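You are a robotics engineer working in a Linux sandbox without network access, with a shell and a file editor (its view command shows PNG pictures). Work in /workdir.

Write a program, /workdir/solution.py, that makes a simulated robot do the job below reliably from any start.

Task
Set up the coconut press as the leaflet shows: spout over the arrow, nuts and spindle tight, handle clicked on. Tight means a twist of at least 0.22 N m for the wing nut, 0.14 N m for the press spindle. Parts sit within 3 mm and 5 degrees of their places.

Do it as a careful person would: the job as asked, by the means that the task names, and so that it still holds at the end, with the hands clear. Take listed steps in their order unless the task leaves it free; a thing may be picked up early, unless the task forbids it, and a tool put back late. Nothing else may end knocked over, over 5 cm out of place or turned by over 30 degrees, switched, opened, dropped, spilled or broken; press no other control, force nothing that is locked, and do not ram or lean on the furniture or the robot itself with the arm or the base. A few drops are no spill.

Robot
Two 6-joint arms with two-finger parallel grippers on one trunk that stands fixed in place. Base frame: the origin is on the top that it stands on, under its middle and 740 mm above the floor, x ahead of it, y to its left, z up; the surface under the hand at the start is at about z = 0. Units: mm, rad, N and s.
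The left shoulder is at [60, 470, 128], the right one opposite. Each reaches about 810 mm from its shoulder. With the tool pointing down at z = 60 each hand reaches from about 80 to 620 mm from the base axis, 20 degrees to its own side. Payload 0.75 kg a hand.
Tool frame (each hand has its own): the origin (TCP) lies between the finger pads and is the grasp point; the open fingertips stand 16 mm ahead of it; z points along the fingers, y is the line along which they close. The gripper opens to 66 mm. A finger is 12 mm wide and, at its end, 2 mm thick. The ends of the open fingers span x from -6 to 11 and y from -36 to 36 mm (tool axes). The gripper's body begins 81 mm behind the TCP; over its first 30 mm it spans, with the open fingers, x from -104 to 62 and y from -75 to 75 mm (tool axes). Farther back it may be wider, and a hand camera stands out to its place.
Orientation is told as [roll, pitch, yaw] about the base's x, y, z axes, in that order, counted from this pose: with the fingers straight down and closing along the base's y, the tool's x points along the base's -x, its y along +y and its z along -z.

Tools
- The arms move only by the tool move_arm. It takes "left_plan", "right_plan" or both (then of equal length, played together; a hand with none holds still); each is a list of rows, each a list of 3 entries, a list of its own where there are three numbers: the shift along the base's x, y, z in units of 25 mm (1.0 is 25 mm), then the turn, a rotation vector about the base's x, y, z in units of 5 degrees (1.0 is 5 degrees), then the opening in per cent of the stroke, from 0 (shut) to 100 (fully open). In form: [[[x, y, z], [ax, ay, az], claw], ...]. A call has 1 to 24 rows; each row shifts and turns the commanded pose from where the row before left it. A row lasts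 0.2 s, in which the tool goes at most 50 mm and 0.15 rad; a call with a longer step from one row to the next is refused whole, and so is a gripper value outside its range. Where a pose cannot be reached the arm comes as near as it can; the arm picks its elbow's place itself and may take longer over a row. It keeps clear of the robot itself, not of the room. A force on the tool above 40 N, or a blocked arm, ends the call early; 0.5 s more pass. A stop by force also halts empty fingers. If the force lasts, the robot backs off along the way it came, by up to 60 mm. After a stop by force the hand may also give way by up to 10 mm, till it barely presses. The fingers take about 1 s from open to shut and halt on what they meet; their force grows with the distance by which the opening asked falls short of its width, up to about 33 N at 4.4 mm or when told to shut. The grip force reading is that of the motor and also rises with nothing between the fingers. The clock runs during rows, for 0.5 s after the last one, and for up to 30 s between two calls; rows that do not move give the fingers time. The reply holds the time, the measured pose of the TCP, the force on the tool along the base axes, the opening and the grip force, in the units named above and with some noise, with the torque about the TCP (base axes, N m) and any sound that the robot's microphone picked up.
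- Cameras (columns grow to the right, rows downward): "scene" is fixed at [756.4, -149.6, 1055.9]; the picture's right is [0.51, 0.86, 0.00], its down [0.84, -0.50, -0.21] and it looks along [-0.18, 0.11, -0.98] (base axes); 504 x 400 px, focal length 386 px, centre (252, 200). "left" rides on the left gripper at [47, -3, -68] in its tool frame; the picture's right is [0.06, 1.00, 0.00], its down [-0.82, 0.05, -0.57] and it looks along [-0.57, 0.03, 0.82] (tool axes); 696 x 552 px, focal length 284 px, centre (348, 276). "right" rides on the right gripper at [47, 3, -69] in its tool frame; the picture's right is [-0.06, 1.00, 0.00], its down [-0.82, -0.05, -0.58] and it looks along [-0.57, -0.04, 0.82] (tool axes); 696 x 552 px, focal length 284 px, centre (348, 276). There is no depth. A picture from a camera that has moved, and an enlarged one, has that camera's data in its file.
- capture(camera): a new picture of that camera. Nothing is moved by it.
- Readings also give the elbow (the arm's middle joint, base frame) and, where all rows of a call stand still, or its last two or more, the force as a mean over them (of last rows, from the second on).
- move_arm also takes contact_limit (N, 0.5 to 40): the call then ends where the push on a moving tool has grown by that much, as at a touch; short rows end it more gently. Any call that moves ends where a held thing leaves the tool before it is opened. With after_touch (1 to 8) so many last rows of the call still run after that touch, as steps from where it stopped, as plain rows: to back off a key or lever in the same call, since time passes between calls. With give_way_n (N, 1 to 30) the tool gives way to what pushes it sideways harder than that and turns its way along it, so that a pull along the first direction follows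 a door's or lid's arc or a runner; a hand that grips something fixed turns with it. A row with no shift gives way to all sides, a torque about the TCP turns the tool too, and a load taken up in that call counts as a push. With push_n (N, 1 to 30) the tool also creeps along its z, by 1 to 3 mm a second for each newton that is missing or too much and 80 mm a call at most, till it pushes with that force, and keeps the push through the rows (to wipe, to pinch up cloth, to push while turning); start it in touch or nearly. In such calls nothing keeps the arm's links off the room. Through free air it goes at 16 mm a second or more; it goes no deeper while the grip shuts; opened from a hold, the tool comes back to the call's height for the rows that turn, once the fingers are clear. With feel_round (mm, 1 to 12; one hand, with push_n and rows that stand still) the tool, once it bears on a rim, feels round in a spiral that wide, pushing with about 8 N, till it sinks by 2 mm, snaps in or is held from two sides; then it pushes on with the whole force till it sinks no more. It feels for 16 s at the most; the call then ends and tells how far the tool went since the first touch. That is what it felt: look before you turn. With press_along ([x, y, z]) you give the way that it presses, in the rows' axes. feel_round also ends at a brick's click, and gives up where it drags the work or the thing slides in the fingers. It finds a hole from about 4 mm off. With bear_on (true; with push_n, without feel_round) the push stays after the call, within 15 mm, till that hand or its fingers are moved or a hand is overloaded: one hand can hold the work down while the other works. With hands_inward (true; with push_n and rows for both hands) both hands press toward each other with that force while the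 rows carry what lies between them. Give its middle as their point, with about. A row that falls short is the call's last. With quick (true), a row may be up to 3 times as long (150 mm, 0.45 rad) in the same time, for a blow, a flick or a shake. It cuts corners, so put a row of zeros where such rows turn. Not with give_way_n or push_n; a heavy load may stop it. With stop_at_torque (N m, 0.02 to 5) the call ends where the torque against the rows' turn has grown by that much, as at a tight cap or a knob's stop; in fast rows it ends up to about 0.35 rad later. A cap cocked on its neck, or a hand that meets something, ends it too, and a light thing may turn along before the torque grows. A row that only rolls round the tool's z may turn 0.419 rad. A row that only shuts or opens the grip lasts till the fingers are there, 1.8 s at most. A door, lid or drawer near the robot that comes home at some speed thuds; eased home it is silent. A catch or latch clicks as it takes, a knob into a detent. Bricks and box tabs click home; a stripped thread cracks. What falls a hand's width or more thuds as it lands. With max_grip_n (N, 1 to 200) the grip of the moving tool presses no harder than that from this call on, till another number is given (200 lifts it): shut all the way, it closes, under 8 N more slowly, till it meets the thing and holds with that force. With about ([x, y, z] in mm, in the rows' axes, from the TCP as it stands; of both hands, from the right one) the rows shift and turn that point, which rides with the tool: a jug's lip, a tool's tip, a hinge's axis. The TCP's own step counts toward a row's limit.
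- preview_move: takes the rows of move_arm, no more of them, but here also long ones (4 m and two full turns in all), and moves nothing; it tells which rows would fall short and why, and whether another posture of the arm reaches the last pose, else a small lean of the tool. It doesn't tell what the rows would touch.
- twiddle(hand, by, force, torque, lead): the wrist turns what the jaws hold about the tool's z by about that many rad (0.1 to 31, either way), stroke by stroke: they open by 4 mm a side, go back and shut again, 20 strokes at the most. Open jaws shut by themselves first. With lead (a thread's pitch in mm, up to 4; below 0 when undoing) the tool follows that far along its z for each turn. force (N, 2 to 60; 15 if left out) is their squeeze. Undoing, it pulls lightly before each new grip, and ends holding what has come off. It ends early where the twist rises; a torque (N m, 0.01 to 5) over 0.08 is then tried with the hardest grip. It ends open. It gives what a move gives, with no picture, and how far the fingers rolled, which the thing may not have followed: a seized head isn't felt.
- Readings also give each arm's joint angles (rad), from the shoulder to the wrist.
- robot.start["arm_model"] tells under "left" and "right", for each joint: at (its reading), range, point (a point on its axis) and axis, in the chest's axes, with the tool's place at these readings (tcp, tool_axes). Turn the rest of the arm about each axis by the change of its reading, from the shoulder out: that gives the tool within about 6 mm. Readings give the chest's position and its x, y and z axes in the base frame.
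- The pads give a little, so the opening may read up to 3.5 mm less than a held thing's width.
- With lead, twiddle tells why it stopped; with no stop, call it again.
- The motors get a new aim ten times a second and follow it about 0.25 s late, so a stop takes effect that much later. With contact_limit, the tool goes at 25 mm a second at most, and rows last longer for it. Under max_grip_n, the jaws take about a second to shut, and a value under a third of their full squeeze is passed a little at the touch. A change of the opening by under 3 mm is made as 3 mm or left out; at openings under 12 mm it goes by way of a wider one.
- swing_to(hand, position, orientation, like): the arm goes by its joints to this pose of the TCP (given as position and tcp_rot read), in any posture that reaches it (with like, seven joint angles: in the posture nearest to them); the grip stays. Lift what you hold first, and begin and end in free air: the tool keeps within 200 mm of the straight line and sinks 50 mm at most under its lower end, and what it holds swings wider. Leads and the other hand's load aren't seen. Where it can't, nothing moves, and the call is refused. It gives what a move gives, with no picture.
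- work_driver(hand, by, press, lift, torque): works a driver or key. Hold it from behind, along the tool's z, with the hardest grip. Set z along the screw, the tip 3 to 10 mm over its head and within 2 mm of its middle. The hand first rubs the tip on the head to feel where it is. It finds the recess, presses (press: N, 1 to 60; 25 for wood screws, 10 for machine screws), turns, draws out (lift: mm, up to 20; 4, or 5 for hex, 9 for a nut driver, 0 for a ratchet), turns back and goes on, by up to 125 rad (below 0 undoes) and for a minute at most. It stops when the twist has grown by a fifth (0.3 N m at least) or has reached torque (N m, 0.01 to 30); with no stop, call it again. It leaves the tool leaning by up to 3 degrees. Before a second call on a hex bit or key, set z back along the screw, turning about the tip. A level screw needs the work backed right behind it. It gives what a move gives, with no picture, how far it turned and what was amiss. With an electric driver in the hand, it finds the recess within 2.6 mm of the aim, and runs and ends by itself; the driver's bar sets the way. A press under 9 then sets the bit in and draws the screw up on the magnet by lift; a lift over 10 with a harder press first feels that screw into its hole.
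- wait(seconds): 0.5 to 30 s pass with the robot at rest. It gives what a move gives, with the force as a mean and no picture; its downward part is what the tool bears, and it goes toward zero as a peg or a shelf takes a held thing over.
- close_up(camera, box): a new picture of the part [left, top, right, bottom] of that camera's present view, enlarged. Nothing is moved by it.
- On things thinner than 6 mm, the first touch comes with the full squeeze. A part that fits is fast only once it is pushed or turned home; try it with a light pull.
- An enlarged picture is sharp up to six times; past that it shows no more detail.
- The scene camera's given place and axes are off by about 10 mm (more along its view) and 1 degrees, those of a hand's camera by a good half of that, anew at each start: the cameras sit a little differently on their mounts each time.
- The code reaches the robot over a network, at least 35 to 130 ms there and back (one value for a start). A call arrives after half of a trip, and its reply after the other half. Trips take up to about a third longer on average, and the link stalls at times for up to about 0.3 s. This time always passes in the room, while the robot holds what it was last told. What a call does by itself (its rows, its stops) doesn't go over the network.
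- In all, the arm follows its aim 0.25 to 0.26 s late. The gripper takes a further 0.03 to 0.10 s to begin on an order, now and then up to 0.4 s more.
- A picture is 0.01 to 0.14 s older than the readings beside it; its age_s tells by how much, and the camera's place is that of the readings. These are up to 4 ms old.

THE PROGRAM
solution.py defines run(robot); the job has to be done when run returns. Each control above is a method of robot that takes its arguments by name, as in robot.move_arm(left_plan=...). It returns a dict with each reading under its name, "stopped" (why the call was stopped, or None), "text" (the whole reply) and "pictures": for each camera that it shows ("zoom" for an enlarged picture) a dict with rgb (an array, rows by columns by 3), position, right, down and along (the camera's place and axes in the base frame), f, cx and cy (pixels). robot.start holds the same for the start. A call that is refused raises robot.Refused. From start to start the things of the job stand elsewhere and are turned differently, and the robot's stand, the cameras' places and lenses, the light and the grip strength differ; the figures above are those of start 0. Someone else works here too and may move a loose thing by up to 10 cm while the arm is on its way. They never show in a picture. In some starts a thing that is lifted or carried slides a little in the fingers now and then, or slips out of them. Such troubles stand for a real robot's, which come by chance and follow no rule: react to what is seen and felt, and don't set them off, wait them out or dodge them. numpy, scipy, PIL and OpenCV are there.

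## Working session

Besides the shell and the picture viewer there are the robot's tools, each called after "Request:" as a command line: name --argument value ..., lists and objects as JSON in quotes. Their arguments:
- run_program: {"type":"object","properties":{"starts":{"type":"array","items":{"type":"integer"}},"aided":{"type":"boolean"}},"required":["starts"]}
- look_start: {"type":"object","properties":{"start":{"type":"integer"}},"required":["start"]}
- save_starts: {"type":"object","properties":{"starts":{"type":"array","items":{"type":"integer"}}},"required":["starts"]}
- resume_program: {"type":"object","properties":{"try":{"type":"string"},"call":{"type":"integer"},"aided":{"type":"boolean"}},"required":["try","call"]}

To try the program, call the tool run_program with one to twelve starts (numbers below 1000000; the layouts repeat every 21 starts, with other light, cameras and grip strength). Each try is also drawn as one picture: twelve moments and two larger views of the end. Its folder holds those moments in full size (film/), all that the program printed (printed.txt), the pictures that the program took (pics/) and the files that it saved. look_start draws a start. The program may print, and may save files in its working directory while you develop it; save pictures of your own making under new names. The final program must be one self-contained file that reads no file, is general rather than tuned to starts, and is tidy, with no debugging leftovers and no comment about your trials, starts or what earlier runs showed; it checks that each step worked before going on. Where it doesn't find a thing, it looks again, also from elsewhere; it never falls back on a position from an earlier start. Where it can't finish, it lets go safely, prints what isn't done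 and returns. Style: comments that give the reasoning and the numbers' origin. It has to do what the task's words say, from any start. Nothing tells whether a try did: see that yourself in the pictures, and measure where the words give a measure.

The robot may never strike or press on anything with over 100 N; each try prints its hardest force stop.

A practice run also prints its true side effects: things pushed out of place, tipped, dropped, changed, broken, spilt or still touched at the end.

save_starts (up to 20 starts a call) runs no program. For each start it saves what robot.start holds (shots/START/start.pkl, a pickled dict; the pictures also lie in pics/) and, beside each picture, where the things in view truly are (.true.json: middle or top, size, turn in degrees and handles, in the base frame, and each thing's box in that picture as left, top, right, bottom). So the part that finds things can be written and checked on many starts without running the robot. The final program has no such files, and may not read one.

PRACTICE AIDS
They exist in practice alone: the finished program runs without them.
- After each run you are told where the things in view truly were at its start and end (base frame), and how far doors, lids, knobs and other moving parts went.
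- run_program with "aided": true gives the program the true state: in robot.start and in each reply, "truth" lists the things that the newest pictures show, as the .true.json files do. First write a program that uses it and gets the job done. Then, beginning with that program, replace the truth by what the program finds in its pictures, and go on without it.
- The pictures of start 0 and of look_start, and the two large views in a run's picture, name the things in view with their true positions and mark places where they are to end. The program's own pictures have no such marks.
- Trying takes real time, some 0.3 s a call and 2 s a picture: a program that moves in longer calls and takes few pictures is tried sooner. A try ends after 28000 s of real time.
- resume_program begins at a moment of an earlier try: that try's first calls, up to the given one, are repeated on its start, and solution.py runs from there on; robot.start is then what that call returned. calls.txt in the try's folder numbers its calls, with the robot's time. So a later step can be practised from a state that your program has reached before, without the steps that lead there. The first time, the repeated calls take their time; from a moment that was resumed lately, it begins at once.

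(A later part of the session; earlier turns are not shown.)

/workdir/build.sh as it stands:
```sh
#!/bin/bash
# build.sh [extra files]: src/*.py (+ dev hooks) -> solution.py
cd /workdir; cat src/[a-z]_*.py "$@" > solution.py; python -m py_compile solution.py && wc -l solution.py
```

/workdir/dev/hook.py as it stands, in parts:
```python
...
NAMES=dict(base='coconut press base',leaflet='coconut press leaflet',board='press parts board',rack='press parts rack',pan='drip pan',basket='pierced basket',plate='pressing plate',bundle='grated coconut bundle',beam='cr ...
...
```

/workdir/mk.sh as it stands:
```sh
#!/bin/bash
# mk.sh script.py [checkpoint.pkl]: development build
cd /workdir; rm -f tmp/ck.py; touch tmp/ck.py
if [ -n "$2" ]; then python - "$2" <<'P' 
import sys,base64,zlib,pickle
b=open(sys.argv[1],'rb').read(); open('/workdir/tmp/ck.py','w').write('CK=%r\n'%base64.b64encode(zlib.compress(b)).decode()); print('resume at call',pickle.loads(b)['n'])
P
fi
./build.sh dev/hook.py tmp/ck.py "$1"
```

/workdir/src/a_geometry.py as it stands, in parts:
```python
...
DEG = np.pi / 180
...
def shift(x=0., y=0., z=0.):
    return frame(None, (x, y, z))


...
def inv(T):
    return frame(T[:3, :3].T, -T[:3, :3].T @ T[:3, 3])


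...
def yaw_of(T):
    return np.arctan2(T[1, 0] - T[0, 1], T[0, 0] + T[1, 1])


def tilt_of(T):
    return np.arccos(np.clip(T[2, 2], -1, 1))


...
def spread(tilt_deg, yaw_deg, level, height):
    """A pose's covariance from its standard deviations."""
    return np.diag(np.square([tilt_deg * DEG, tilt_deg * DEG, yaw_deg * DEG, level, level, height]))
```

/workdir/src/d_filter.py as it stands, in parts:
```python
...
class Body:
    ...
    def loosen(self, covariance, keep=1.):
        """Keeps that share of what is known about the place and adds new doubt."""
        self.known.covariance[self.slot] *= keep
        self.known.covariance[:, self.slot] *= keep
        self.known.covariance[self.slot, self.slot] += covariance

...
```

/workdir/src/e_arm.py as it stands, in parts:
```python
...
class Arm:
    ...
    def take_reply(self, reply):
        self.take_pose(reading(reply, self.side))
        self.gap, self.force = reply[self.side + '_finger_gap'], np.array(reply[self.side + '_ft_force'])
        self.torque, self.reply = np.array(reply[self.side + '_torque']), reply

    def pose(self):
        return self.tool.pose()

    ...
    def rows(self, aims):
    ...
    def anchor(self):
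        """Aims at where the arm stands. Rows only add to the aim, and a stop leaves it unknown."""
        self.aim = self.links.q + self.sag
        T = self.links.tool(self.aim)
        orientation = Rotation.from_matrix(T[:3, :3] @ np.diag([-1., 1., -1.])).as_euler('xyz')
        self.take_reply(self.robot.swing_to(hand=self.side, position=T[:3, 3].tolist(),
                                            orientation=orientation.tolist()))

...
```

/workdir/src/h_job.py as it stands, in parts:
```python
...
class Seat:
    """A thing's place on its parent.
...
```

View /workdir/runs/025_start1/film.png

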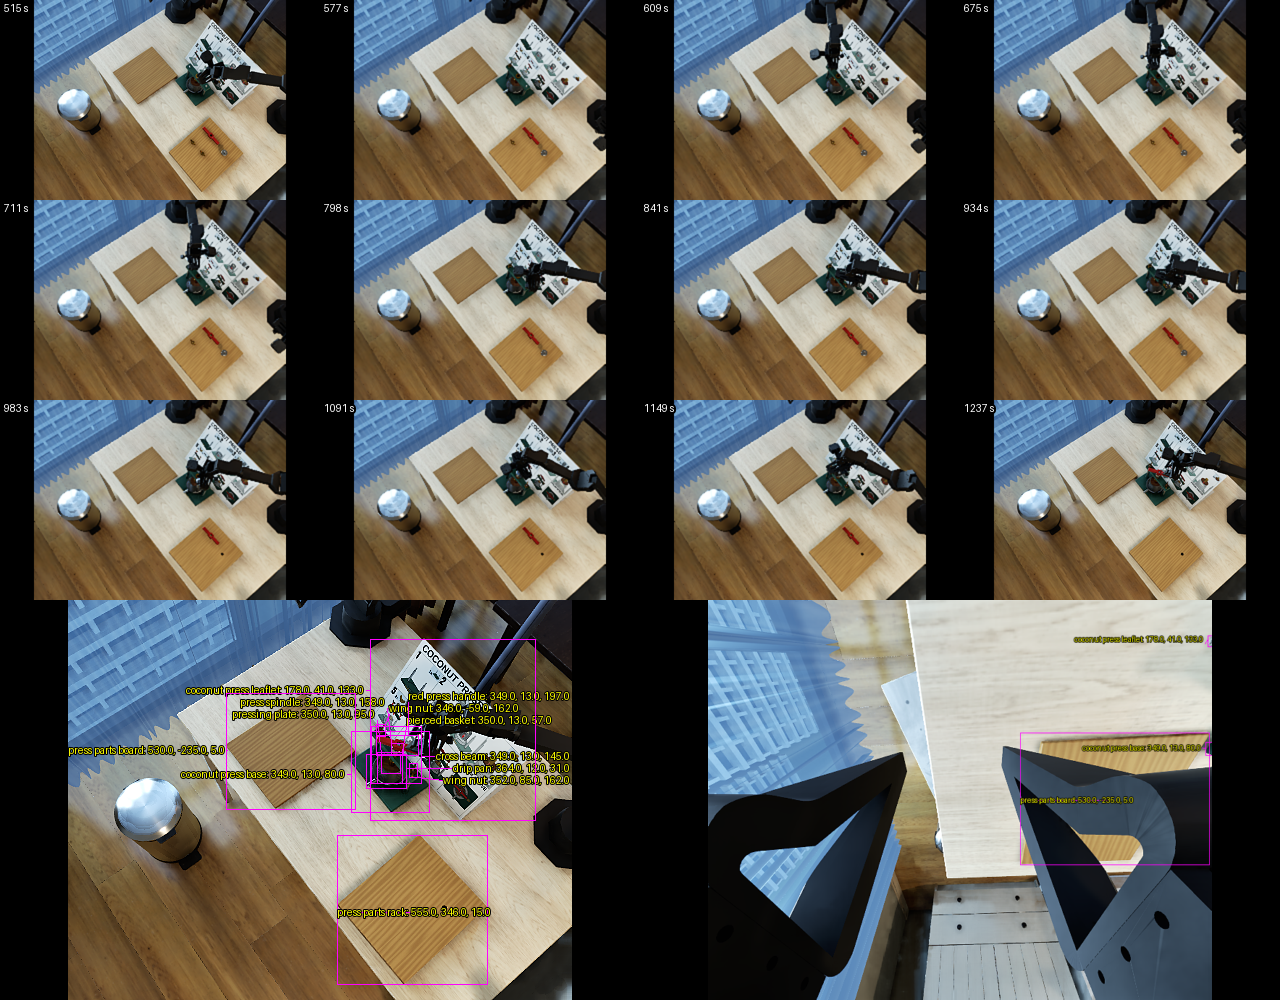

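```bash
cd /workdir
sed -n '685,702p' runs/025_start1/calls.txt; cat > dev/r7.py <<'E'
def script(j):
    arm=j.left; thing=j.handle
    seat=Seat([j.spindle,j.beam],shift(z=74),np.pi/2,14,26,(1.,1.5,.7,1.5),push=10,spare=9)
    arm.take_reply(j.robot.wait(seconds=.5))
    r=j.robot.move_arm(left_plan=[[[0,0,0],[0,0,0],arm.claw]]*6,push_n=4,feel_round=3,press_along=[0,0,-1]); arm.take_reply(r); print(list(r)); print(r['text']); arm.anchor()
    def look():
        j.look(arm,thing,j.spindle,j.beam,margin=25); x=inv(seat.pose())@thing.pose(); print('  handle',x[:3,3],tilt_of(x)/DEG,yaw_of(x)/DEG,[(t['centre'],t['yaw'],t['tilt']) for t in j.robot.truth if t['name'] in (NAMES['handle'],NAMES['spindle'])])
    look(); base=[l.split(':')[0] for l in r['text'].split('\n')]
    for F in (10,16,22,28):
        r=j.robot.move_arm(**{arm.side+'_plan':arm.rows([arm.aim]*12)},push_n=F,press_along=[0,0,-1]); arm.take_reply(r); print(F,r['time'],arm.force,r['left_mean force'],r['left_position'],[l for l in r['text'].split('\n') if not l.startswith(('left_','right_','chest','time'))]); arm.anchor()
        thing.loosen(spread(2,2,1,2)); look()
E
./mk.sh dev/r7.py runs/025_start1/ck_hon.pkl
```

```text
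685 1199.9 s move_arm
686 1200.7 s move_arm
687 1201.6 s move_arm
688 1202.4 s move_arm
689 1220.8 s move_arm
690 1221.7 s swing_to
691 1221.9 s close_up
692 1226.0 s move_arm
693 1226.8 s swing_to
694 1227.0 s close_up
695 1231.0 s move_arm
696 1231.9 s swing_to
697 1232.0 s close_up
698 1233.8 s move_arm
699 1234.8 s move_arm
700 1236.7 s move_arm
701 1236.8 s close_up
resume at call 691
1652 solution.py
```

```bash
cd /workdir && ls . src dev runs && wc -l src/* dev/*.py && cat mk.sh build.sh
```

```text
.:
__pycache__
build.sh
dev
mk.sh
mont.py
pics
runs
shots
solution.py
src
start0
tab.py
tmp

dev:
cal1.pkl
cal1.py
cal2.py
collect.py
fing.pkl
fing.py
g1.py
g2.py
g3.py
geo.py
hook.py
lib0.py
m1.py
m2.py
m3.py
off.py
p1.py
p2.py
parts.py
plot.py
r1.py
r2.py
r3.py
r4.py
r5.py
r6.py
r7.py
s1.py
s2.py
s3.py
t1.py
t2.py
t3.py
t4.py
t5.py
t6.py
vis.py

runs:
002_start1
003_start2
004_start2
005_start0
006_start2
007_start0
008_start0
009_start0
009_start4
010_start2
011_start0
012_start0
012_start2
013_start1
013_start10
013_start11
013_start12
013_start13
013_start3
013_start4
013_start6
013_start8
013_start9
014_start0
015_start0
016_start1
017_start1
018_start1
019_start1
020_start1
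021_start1
022_start1
023_start1
024_start1
025_start1

src:
a_geometry.py
b_shapes.py
c_vision.py
d_filter.py
e_arm.py
f_bench.py
g_plan.py
h_job.py
    98 src/a_geometry.py
   300 src/b_shapes.py
   131 src/c_vision.py
   140 src/d_filter.py
   214 src/e_arm.py
   150 src/f_bench.py
   135 src/g_plan.py
   397 src/h_job.py
    17 dev/cal1.py
    39 dev/cal2.py
    35 dev/collect.py
    60 dev/fing.py
    23 dev/g1.py
    26 dev/g2.py
    13 dev/g3.py
   107 dev/geo.py
    75 dev/hook.py
    50 dev/lib0.py
    37 dev/m1.py
    21 dev/m2.py
    26 dev/m3.py
    21 dev/off.py
    31 dev/p1.py
     7 dev/p2.py
   100 dev/parts.py
    11 dev/plot.py
     9 dev/r1.py
    25 dev/r2.py
    40 dev/r3.py
    28 dev/r4.py
    32 dev/r5.py
    37 dev/r6.py
    11 dev/r7.py
    39 dev/s1.py
    19 dev/s2.py
    14 dev/s3.py
    22 dev/t1.py
    41 dev/t2.py
    44 dev/t3.py
    24 dev/t4.py
    17 dev/t5.py
    26 dev/t6.py
   238 dev/vis.py
  2930 total
#!/bin/bash
# mk.sh script.py [checkpoint.pkl]: development build
cd /workdir; rm -f tmp/ck.py; touch tmp/ck.py
if [ -n "$2" ]; then python - "$2" <<'P' 
import sys,base64,zlib,pickle
b=open(sys.argv[1],'rb').read(); open('/workdir/tmp/ck.py','w').write('CK=%r\n'%base64.b64encode(zlib.compress(b)).decode()); print('resume at call',pickle.loads(b)['n'])
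P
fi
./build.sh dev/hook.py tmp/ck.py "$1"
#!/bin/bash
# build.sh [extra files]: src/*.py (+ dev hooks) -> solution.py
cd /workdir; cat src/[a-z]_*.py "$@" > solution.py; python -m py_compile solution.py && wc -l solution.py
```

```bash
cd /workdir && cat src/a_geometry.py src/b_shapes.py
```

```text
"""Sets up the coconut press: pan, basket, bundle, plate, beam, wing nuts, spindle, handle.

Every part is found by fitting its known edges to the pictures. One Kalman filter holds the
parts' poses together with the errors of the cameras and of the arms' readings, so each look
also calibrates the robot. Lengths are in mm; angles are in rad unless a name says deg.
"""
import functools

import cv2
import numpy as np
from numpy.linalg import norm
from scipy.spatial import ConvexHull
from scipy.spatial.transform import Rotation

DEG = np.pi / 180
UP = np.array([0., 0., 1.])


class Trouble(Exception):
    """A step did not work; the text says how."""


# ---------------------------------------------------------------- geometry

def unit(v):
    v = np.asarray(v, float)
    return v / np.maximum(norm(v, axis=-1, keepdims=True), 1e-12)


def frame(R=None, p=(0, 0, 0)):
    T = np.eye(4)
    if R is not None:
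        T[:3, :3] = R
    T[:3, 3] = p
    return T


def shift(x=0., y=0., z=0.):
    return frame(None, (x, y, z))


def spin(axis, angle):
    """A turn about the x, y or z axis (0, 1, 2)."""
    i, j = (axis + 1) % 3, (axis + 2) % 3
    T = np.eye(4)
    T[i, i] = T[j, j] = np.cos(angle)
    T[j, i] = np.sin(angle)
    T[i, j] = -T[j, i]
    return T


def inv(T):
    return frame(T[:3, :3].T, -T[:3, :3].T @ T[:3, 3])


def apply(T, P):
    return np.asarray(P, float) @ T[:3, :3].T + T[:3, 3]


def motion(x):
    """The frame for six numbers: a rotation vector, then a shift."""
    return frame(Rotation.from_rotvec(np.array(x[:3], float)).as_matrix(), x[3:])


def numbers(T):
    """The inverse of motion."""
    return np.r_[Rotation.from_matrix(T[:3, :3]).as_rotvec(), T[:3, 3]]


def between(A, B, part):
    return A @ motion(part * numbers(inv(A) @ B))


def adjoint(T):
    """Carries a small motion from the frame T into the frame that T is given in."""
    A = np.zeros((6, 6))
    A[:3, :3] = A[3:, 3:] = T[:3, :3]
    A[3:, :3] = np.cross(T[:3, 3], T[:3, :3].T).T
    return A


def yaw_of(T):
    return np.arctan2(T[1, 0] - T[0, 1], T[0, 0] + T[1, 1])


def tilt_of(T):
    return np.arccos(np.clip(T[2, 2], -1, 1))


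def wrap(angle, period=2 * np.pi):
    return (angle + period / 2) % period - period / 2


def spread(tilt_deg, yaw_deg, level, height):
    """A pose's covariance from its standard deviations."""
    return np.diag(np.square([tilt_deg * DEG, tilt_deg * DEG, yaw_deg * DEG, level, level, height]))


# ---------------------------------------------------------------- shapes

class Shape:
    """The edges that a thing shows and the solids that it is made of, in its own frame."""

    def __init__(self):
        self.rings, self.lines, self.rods, self.tubes, self.hulls = [], [], [], [], []
        self.skin = np.zeros((0, 3))

    def bounds(self):
        return self.skin.min(0), self.skin.max(0)

    def ring(self, r, z, x=0., y=0., fillet=0.):
        self.rings.append((x, y, z, r, fillet))

    def path(self, *points):
        points = np.array(points, float)
        self.lines += zip(points, points[1:])

    def rectangle(self, x, y, z):
        self.path((x, y, z), (-x, y, z), (-x, -y, z), (x, -y, z), (x, y, z))

    def rod(self, a, b, r, outward=None):
        """A round bar, or with outward only that quarter of it which rounds off an edge."""
        self.rods.append((np.array(a, float), np.array(b, float), r, outward))

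    def tube(self, r, z0, z1, bore=0., x=0., y=0.):
        self.tubes.append((x, y, r, bore, z0, z1))
        a = np.linspace(0, 2 * np.pi, max(6, int(r)), endpoint=False)
        for radius in np.arange(r, bore, -10.):
            for z in np.linspace(z0, z1, 2 + int((z1 - z0) / 8)) if radius == r else [z1]:
                self.skin = np.vstack([self.skin, np.c_[x + radius * np.cos(a), y + radius * np.sin(a), 0 * a + z]])

    def hull(self, corners):
        self.hulls.append(np.unique(ConvexHull(corners).equations.round(6), axis=0))
        self.skin = np.vstack([self.skin, corners])

    def box(self, lo, hi, place=np.eye(4)):
        axes = [np.linspace(a, b, 2 + int((b - a) / 12)) for a, b in zip(lo, hi)]
        grid = np.stack(np.meshgrid(*axes), -1).reshape(-1, 3)
        outer = ((grid == lo) | (grid == hi))[:, :2].any(1) | (grid[:, 2] == hi[2])
        self.hull(apply(place, grid[outer]))

    def cylinder(self, r, z0, z1, bore=0., x=0., y=0., foot=True, top=True):
        self.tube(r, z0, z1, bore, x, y)
        self.rod((x, y, z0), (x, y, z1), r)
        if top:
            self.ring(r, z1, x, y)
        if foot:
            self.ring(r, z0, x, y)
        if bore:
            self.ring(bore, z1, x, y)

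    def block(self, lo, hi, fillet=0.):
        """A box without its lower edges, which shadows mimic too well."""
        (x0, y0, z0), (x1, y1, z1) = np.add(lo, (fillet, fillet, 0)), np.subtract(hi, fillet)
        xs, ys = ((x0, -1), (x1, 1)), ((y0, -1), (y1, 1))
        edges = [((x0, y, z1), (x1, y, z1), (0, v, 1)) for y, v in ys]
        edges += [((x, y0, z1), (x, y1, z1), (u, 0, 1)) for x, u in xs]
        edges += [((x, y, z0), (x, y, z1), (u, v, 0)) for x, u in xs for y, v in ys]
        for a, b, outward in edges:
            if fillet:
                self.rod(a, b, fillet, unit(outward))
            else:
                self.path(a, b)
        self.box(np.add(lo, .3 * fillet), np.subtract(hi, .3 * fillet))

    def outline(self, eye, step):
        """Points on the edges as seen from eye, about step apart, and their tangents."""
        points, tangents = [], []

        def straight(a, b):
            n = max(1, round(norm(b - a) / step))
            points.append(a + np.outer((np.arange(n) + .5) / n, b - a))
            tangents.append(np.tile(unit(b - a), (n, 1)))

        for x, y, z, r, fillet in self.rings:
            a = np.linspace(0, 2 * np.pi, max(6, round(2 * np.pi * r / step)), endpoint=False)
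            out, tangent = np.c_[np.cos(a), np.sin(a), 0 * a], np.c_[-np.sin(a), np.cos(a), 0 * a]
            p = out * (r - fillet) + (x, y, z - fillet)
            if fillet:
                side = unit(np.cross(tangent, eye - p))
                p = p + fillet * side * np.sign((side * (out + UP)).sum(1))[:, None]
            points.append(p)
            tangents.append(tangent)
        for a, b in self.lines:
            straight(a, b)
        for a, b, r, outward in self.rods:
            axis = unit(b - a)
            off = eye - a - axis * ((eye - a) @ axis)
            c = min(r / max(norm(off), 1e-6), 1.)
            across = np.sqrt(1 - c * c) * np.cross(axis, unit(off))
            for side in (c * unit(off) + across, c * unit(off) - across):
                if outward is None or side @ outward > .5:
                    straight(a + r * side, b + r * side)
        return np.vstack(points), np.vstack(tangents)

    def hides(self, P, eye, skin=.12):
        """Which of the points P lie behind one of the solids, each shrunk by skin."""
        d = eye - P
        d = np.where(np.abs(d) < 1e-9, 1e-9, d)
        hidden = np.zeros(len(P), bool)
        for planes in self.hulls:
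            rate = d @ planes[:, :3].T + 1e-12
            t = -(P @ planes[:, :3].T + planes[:, 3] + skin) / rate
            hidden |= np.where(rate < 0, t, 0).max(1, initial=0) < np.where(rate > 0, t, 1).min(1, initial=1)
        a = (d[:, :2] ** 2).sum(1)
        for x, y, r, bore, z0, z1 in self.tubes:
            q = P[:, :2] - (x, y)
            mid = -(q * d[:, :2]).sum(1) / a
            miss = (q ** 2).sum(1) - a * mid ** 2
            outer, inner = (np.sqrt(np.maximum(s ** 2 - miss, 0) / a) for s in (r - skin, max(bore + skin, 0)))
            t0, t1 = (z0 + skin - P[:, 2]) / d[:, 2], (z1 - skin - P[:, 2]) / d[:, 2]
            lo = np.maximum(np.maximum(np.minimum(t0, t1), mid - outer), 0)
            hi = np.minimum(np.minimum(np.maximum(t0, t1), mid + outer), 1)
            hidden |= (lo < hi) & ((lo < mid - inner) | (hi > mid + inner) | (bore == 0))
        return hidden

    def distance(self, P):
        """How far each of the points P is from the solids; near corners it comes out too small."""
        d = np.full(len(P), np.inf)
        for planes in self.hulls:
            d = np.minimum(d, (P @ planes[:, :3].T + planes[:, 3]).max(1))
        for x, y, r, bore, z0, z1 in self.tubes:
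            radius = np.hypot(P[:, 0] - x, P[:, 1] - y)
            d = np.minimum(d, np.max([radius - r, bore - radius - 99 * (bore == 0), z0 - P[:, 2], P[:, 2] - z1], 0))
        return d


# The sizes were measured in close-ups. Each origin lies under the middle of the thing's foot.
POST_X = 72.      # the posts stand this far either side of the base's middle
BASE_TOP = 18.
SHOULDER_Z = 133.  # the beam rests on the posts' shoulders
STUD_TOP = 160.
BEAM_HIGH = 18.
PAN_FLOOR = 3.5


def base_shape():
    s = Shape()
    s.block((-100, -70, 0), (100, 70, BASE_TOP), 4.8)
    s.cylinder(57, BASE_TOP, 22.8, bore=53)
    s.ring(53, BASE_TOP)
    for x in (-POST_X, POST_X):
        s.cylinder(11, BASE_TOP, 22.5, x=x, foot=False)
        s.cylinder(7.4, 22.5, SHOULDER_Z, x=x, foot=False)
        s.cylinder(3.8, SHOULDER_Z, 158.5, x=x, top=False)
        s.ring(2.8, STUD_TOP, x=x)
    return s


def pan_shape():
    """The spout points along -y, as does the arrow on the base."""
    s = Shape()
    s.cylinder(52, 0, 26, bore=49.35)
    s.tube(52, 0, PAN_FLOOR)
    s.rod((0, -52, 12.2), (0, -81, 12.2), 5.4)
    s.box((-3.6, -81, 8.6), (3.6, -52, 15.8))
    for a in np.arange(30, 360, 60) * DEG:
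        s.cylinder(2.46, 4, 9, x=39.7 * np.cos(a), y=39.7 * np.sin(a), top=False)
    return s


def basket_shape():
    s = Shape()
    s.cylinder(36, 0, 70, bore=33)
    return s


def bundle_shape():
    s = Shape()
    s.cylinder(28.5, 8, 47, foot=False, top=False)
    s.tube(24, 0, 54)
    s.ring(29, 42)
    s.ring(28.5, 55, fillet=8.)
    return s


def plate_shape():
    s = Shape()
    s.cylinder(32, 1, 7, top=False, foot=False)
    s.ring(32, 7.6, fillet=1.)
    s.cylinder(11.1, 7.6, 35, top=False)
    s.ring(11.1, 36, fillet=1.)
    return s


def beam_shape():
    s = Shape()
    s.block((-88, -15, 0), (88, 15, BEAM_HIGH))
    s.cylinder(14, BEAM_HIGH, 24, bore=8.4)
    for x in (-POST_X, POST_X):
        s.ring(4.4, BEAM_HIGH, x=x)
    return s


def nut_shape():
    s = Shape()
    s.cylinder(9, 0, 11, bore=4.3)
    for sign in (1, -1):
        wing = [(19 * sign, 12), (19 * sign, 22), (13 * sign, 22), (7 * sign, 11)]
        for y in (-2, 2):
            s.path(*[(x, y, z) for x, z in wing])
        for x, z in wing[1:3]:
            s.path((x, -2, z), (x, 2, z))
        s.hull([(x, y, z) for x, z in wing + [(8.5 * sign, 2)] for y in (-2, 2)])
    return s


def spindle_shape():
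    s = Shape()
    s.cylinder(6.9, 0, 33.4, top=False, foot=False)
    s.cylinder(8, 33.4, 56, top=False)
    s.cylinder(15.75, 56, 73, top=False)
    s.ring(15.75, 74, fillet=1.)
    s.block((-5, -5, 74), (5, 5, 85.5))
    s.rectangle(5, 5, 74)
    s.rectangle(3.4, 3.4, 88)
    s.box((-3.4, -3.4, 80), (3.4, 3.4, 88))
    return s


def handle_shape():
    s = Shape()
    s.block((-13, -12, 0), (13, 12, 16))
    s.rectangle(5.5, 5.5, 16)
    s.block((13.3, -7.8, 0), (60, 7.8, 15.4), 3.)
    s.block((-60, -7.8, 0), (-13.3, 7.8, 15.4), 3.)
    return s


def slab_shape(height):
    """The board and the rack."""
    s = Shape()
    s.block((-130, -150, 0), (130, 150, height))
    return s


def leaflet_shape():
    """An A3 sheet that leans back and faces -y; the origin is the middle of its lower edge.

    White on a pale table shows poorly, so the printed grid and the dark panel count as edges.
    """
    s = Shape()
    lean = spin(0, -28 * DEG)
    s.box((-210, 0, 0), (210, 3, 297), lean)
    frames = [(-210, 210, 0, 297), (-201, 201, 8, 268), (106, 196, 35, 97)]
    paths = [[(x0, z0), (x1, z0), (x1, z1), (x0, z1), (x0, z0)] for x0, x1, z0, z1 in frames]
    for path in paths + [[(-201, 139), (201, 139)]] + [[(x, 8), (x, 268)] for x in (-100, 0, 100)]:
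        s.path(*apply(lean, [(x, 0, z) for x, z in path]))
    return s


def finger_edges(gap):
    """Those edges of the fingers that the hand's own camera sees, in the tool frame."""
    s = Shape()
    y = gap / 2 - .3
    for side in (1, -1):
        s.path(*np.array([(-18.5, y + 4.7, -34), (-1, y, 16), (8.8, y, 16), (8.8, y + 1.6, 16),
                          (13.9, y + 11.2, -8)]) * (1, side, 1))
    return s


@functools.cache
def finger_shape(gap):
    s = Shape()
    y = gap / 2 - .3
    for side in (1, -1):
        tip = [(x, y + out, 16) for x in (-1, 8.8) for out in (0, 1.6)]
        root = [(-25.5, y + 6.6, -54), (31, y + 6.6, -54), (-16, y + 29.7, -54), (23.6, y + 29.7, -54)]
        s.hull(np.array(tip + root) * (1, side, 1))
        s.hull(np.array([(x, y + out, z) for x in (-22, 26) for out in (8, 32) for z in (-28, -74)]) * (1, side, 1))
    return s


HAND = Shape()  # in the tool frame: the rail, the bracket behind it, the camera and the wrist
HAND.box((-32, -75, -102), (28, 75, -74))
HAND.box((-112, -26, -140), (-32, 26, -92))
HAND.box((28, -12, -100), (62, 12, -62))
HAND.tube(38, -215, -102)
LINK = Shape()  # the upper arm or the forearm
LINK.tube(36, -20, 320)


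def apart(a, A, b, B, far=40.):
    """The distance, up to far, between the shapes a and b at the poses A and B."""
    (low_a, high_a), (low_b, high_b) = a.bounds, b.bounds
    middles = apply(A, low_a + high_a) + A[:3, 3] - apply(B, low_b + high_b) - B[:3, 3]
    if norm(middles) > norm(high_a - low_a) + norm(high_b - low_b) + 2 * far:
        return far
    least = far
    for shape, T, other in ((a, inv(A) @ B, b), (b, inv(B) @ A, a)):
        P = apply(T, other.skin)
        P = P[((P > shape.bounds[0] - least) & (P < shape.bounds[1] + least)).all(1)]
        if len(P):
            least = min(least, shape.distance(P).min())
    return least
```

```bash
cd /workdir && cat dev/r7.py dev/r3.py dev/hook.py
```

```text
def script(j):
    arm=j.left; thing=j.handle
    seat=Seat([j.spindle,j.beam],shift(z=74),np.pi/2,14,26,(1.,1.5,.7,1.5),push=10,spare=9)
    arm.take_reply(j.robot.wait(seconds=.5))
    r=j.robot.move_arm(left_plan=[[[0,0,0],[0,0,0],arm.claw]]*6,push_n=4,feel_round=3,press_along=[0,0,-1]); arm.take_reply(r); print(list(r)); print(r['text']); arm.anchor()
    def look():
        j.look(arm,thing,j.spindle,j.beam,margin=25); x=inv(seat.pose())@thing.pose(); print('  handle',x[:3,3],tilt_of(x)/DEG,yaw_of(x)/DEG,[(t['centre'],t['yaw'],t['tilt']) for t in j.robot.truth if t['name'] in (NAMES['handle'],NAMES['spindle'])])
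    look(); base=[l.split(':')[0] for l in r['text'].split('\n')]
    for F in (10,16,22,28):
        r=j.robot.move_arm(**{arm.side+'_plan':arm.rows([arm.aim]*12)},push_n=F,press_along=[0,0,-1]); arm.take_reply(r); print(F,r['time'],arm.force,r['left_mean force'],r['left_position'],[l for l in r['text'].split('\n') if not l.startswith(('left_','right_','chest','time'))]); arm.anchor()
        thing.loosen(spread(2,2,1,2)); look()
def script(job):
    j=job
    NUT=Thread(1.25,.22,np.pi,17,8); SP=Thread(3.,.14,np.pi/2,66,10)
    def nutseat(side): return Seat([j.base,j.beam],shift(72*side*np.sign(j.base.pose()[1,0]),0,151),0,9,24,(1.,10.,.7,1.5),release=7.8,push=4,spare=.8)
    sp=lambda:Seat([j.beam,j.base],shift(z=-20.5),0,44.5,54,(1.,10.,.7,1.5),release=13.5)
    steps=[('survey',j.survey),('cal',lambda:[j.calibrate(a) for a in j.arms]),('base',j.fetch_base),
      ('pan',lambda:j.fit(j.pan,Seat([j.base],shift(z=18),2*np.pi,4.8,150,(1.,1.,.6,1.5)))),
      ('basket',lambda:j.fit(j.basket,Seat([j.base,j.pan],shift(z=21.5),0,5.5,148,(1.,10.,.6,1.5)))),
      ('bundle',lambda:j.fit(j.bundle,Seat([j.base,j.basket,j.pan],shift(z=21.5),0,70,148,(2.,10.,1.,1.5),release=38))),
      ('plate',lambda:j.fit(j.plate,Seat([j.base,j.basket,j.pan],shift(z=76.5),0,15,95,(1.,10.,.5,1.5)))),
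      ('beam',lambda:j.fit(j.beam,Seat([j.base],shift(z=133),np.pi,27,42,(.7,.3,.5,1.5),push=6,watched=True))),
      ('nutR',lambda:j.fit(j.nuts[0],nutseat(-1))),
      ('screwR',lambda:j.screw(j.nuts[0],nutseat(-1),NUT)),
      ('nutL',lambda:j.fit(j.nuts[1],nutseat(1))),
      ('screwL',lambda:j.screw(j.nuts[1],nutseat(1),NUT)),
      ('spindle',lambda:j.fit(j.spindle,sp())),
      ('screwS',lambda:j.screw(j.spindle,sp(),SP)),
      ('handle',lambda:handle(j)),
      ]
    if CK:
        for a in j.arms:
            if not a.held: a.anchor()
    for k,(name,step) in enumerate(steps):
        if k<getattr(j,'done',0): continue
        step(); j.done=k+1; dump(j,name)

def handle(j):
    thing=j.handle
    seat=Seat([j.spindle,j.beam],shift(z=74),np.pi/2,14,26,(1.,1.5,.7,1.5),push=10,spare=9)
    goals = [seat.pose() @ S for S in twins(seat.period)]
    arm,grasp=plan_transfer(j, thing, 20, goals, (seat.release, seat.rise), j.arms)
    print(thing.name, arm.side, 'lean', np.arcsin(-grasp[2, 0]) / DEG, np.arcsin(grasp[2, 1]) / DEG)
    j.take(thing,arm,grasp,20); dump(j,'htake')
    j.lower(arm,seat); print(arm.reply['text'][-200:]); dump(j,'hon')
    def look():
        j.look(arm,thing,j.spindle,j.beam,margin=25); x=inv(seat.pose())@thing.pose(); print('  handle',x[:3,3],tilt_of(x)/DEG,yaw_of(x)/DEG,[(t['centre'],t['yaw'],t['tilt']) for t in j.robot.truth if t['name'] in (NAMES['handle'],NAMES['spindle'])])
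    for F in (16,26):
        r=j.robot.move_arm(**{arm.side+'_plan':arm.rows([arm.aim]*12)},push_n=F,press_along=[0,0,-1]); arm.take_reply(r); print(F,arm.force,r['text'][-400:]); arm.anchor()
        thing.loosen(spread(2,2,1,2)); look()
    j.let_go(arm,j.spindle); j.back_off(arm); look()

# ======== development hooks
import pickle, os, time, base64, zlib, traceback
np.set_printoptions(precision=1,suppress=True,linewidth=200)
NAMES=dict(base='coconut press base',leaflet='coconut press leaflet',board='press parts board',rack='press parts rack',pan='drip pan',basket='pierced basket',plate='pressing plate',bundle='grated coconut bundle',beam='cross beam',handle='red press handle',spindle='press spindle'); NAMES['wing nut']='wing nut'
OFF=dict(pan=(0,-14.5,13),leaflet=(0,96.5,133),base=(0,0,80),board=(0,0,5),rack=(0,0,14.5),basket=(0,0,35),plate=(0,0,18),bundle=(0,0,27.5),beam=(0,0,12),handle=(0,0,8),spindle=(0,0,44)); OFF['wing nut']=(0,0,11)
class Proxy:
    def __init__(s,r,n=0): s.r=r; s.n=n; s.start=r.start; s.Refused=r.Refused; s.truth=r.start.get('truth'); s.trace=open('trace.txt','w')
    def __getattr__(s,name):
        def call(**kw):
            o=getattr(s.r,name)(**kw); s.n+=1
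            if o.get('truth'): s.truth=o['truth']
            if o.get('stopped'): print(f'   [{s.n}] STOPPED',o['stopped'])
            t=o.get('text','')
            for line in t.split('\n'):
                if 'sound' in line.lower() or 'heard' in line.lower() or 'microphone' in line.lower(): print(f'   [{s.n}]',line[:160])
            if name=='move_arm':
                for h in('left','right'):
                    if h+'_plan' in kw: s.trace.write(f"{s.n} {h} rows {len(kw[h+'_plan'])} p {np.array(o[h+'_position'])} f {np.array(o[h+'_ft_force'])} tq {o[h+'_torque']} gap {o[h+'_finger_gap']} {o[h+'_finger_force']}\n")
                s.trace.flush()
            return o
        return call
def terr(job,thing):
    l=[t for t in job.robot.truth or [] if t['name']==NAMES[thing.name]]
    if not l: return ''
    c=apply(thing.pose(),OFF[thing.name]); t=min(l,key=lambda t:norm(c-t['centre']))
    return f" err {c-t['centre']} yaw {wrap(yaw_of(thing.pose())-t['yaw']*DEG,thing.period)/DEG if thing.period else 0:.1f} tilt {tilt_of(thing.pose())/DEG:.1f}/{t['tilt']}"
def dump(job,name):
    M=job.known.members; ix=lambda m:None if m is None else [k for k,x in enumerate(M) if x is m][0]
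    D=dict(n=job.robot.n,start=job.start0,cov=job.known.covariance,members=[dict(parent=ix(m.parent),**{k:v for k,v in vars(m).items() if k not in('known','parent','shape','wide','slot')}) for m in M],
           arms=[dict(held=ix(a.held),**{k:v for k,v in vars(a).items() if k in('claw','sag','aim','gap','force','torque')}) for a in job.arms],extra={k:v for k,v in vars(job).items() if isinstance(v,(int,float,str,np.ndarray))})
    pickle.dump(D,open(f'ck_{name}.pkl','wb')); print(f'== {name} done at call {job.robot.n}, real {time.time()-T0:.0f}s',flush=True)
def load(robot,D):
    class R: start=D['start']
    job=Job(R); job.start0=D['start']; job.robot=Proxy(robot,D['n']); M=job.known.members; job.known.covariance=D['cov']
    for m,d in zip(M,D['members']):
        vars(m).update(d); m.parent=None if d['parent'] is None else M[d['parent']]
    for a,d in zip(job.arms,D['arms']):
        vars(a).update(d); a.held=None if d['held'] is None else M[d['held']]; a.robot=job.robot
    vars(job).update(D['extra']); return job
_shoot=Bench.shoot
def shoot(self,camera,*a,**k):
    p=_shoot(self,camera,*a,**k); p.n=self.robot.n; p.im=p.rgb[:,:,::-1].copy()
    if KEEP:
        M=self.known.members
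        pickle.dump(dict(rgb=cv2.imencode('.png',p.rgb)[1],f=p.f,centre=p.centre,read=p.read,cam=camera.name,campose=camera.pose(),things=[(t.name,t.found,t.pose(),self.known.doubt(t,camera)) for t in self.things],arms=[(x.pose(),x.gap,x.links.q) for x in self.arms],truth=self.robot.truth),open(f'p{p.n:04d}.pkl','wb'))
    return p
Bench.shoot=shoot
def _dots(im,uv,col):
    for u in uv: cv2.circle(im,(int(round(u[0]*16)),int(round(u[1]*16))),14,col,-1,cv2.LINE_AA,4)
_find=Matcher.find
def find(self,*a,**k):
    global LAST; LAST=_find(self,*a,**k); return LAST
Matcher.find=find
_observe=Bench.observe
def observe(self,camera,picture,thing,*a,**k):
    ex=inv(camera.pose())@thing.pose(); m=self.matcher(camera,picture,thing)
    ok=_observe(self,camera,picture,thing,*a,**k); x=numbers(inv(ex)@LAST[1]); uv=m.visible(LAST[1],7)[1]
    if not(ok and LAST[0]>.55 and norm(x[3:])<1.5 and not VERBOSE): print(f'   [{picture.n}] {camera.name} sees {thing.name} {LAST[0]:.2f} n{len(uv)} {"" if ok else "NO "}moved {x[:3]/DEG} {x[3:]}'+terr(self,thing))
    _dots(picture.im,uv,(0,255,0) if ok else (0,0,255)); cv2.imwrite(f'o{picture.n:04d}.jpg',picture.im); return ok
Bench.observe=observe
_search=Bench.search
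def search(self,thing,*a,**k):
    ok=_search(self,thing,*a,**k)
    if not ok or VERBOSE: print('   search',thing.name,ok,thing.pose()[:3,3],terr(self,thing) if ok else '')
    return ok
Bench.search=search
KEEP=True; VERBOSE=False; CK=None; T0=time.time()
def run(robot):
    if CK: job=load(robot,pickle.loads(zlib.decompress(base64.b64decode(CK))))
    else:
        job=Job(Proxy(robot)); job.start0={k:v for k,v in robot.start.items() if k!='truth'}
        job.start0['pictures']={c:{**p,'rgb':np.zeros_like(p['rgb'])} for c,p in robot.start['pictures'].items()}
    try: script(job)
    except Exception: traceback.print_exc(file=__import__('sys').stdout)
```

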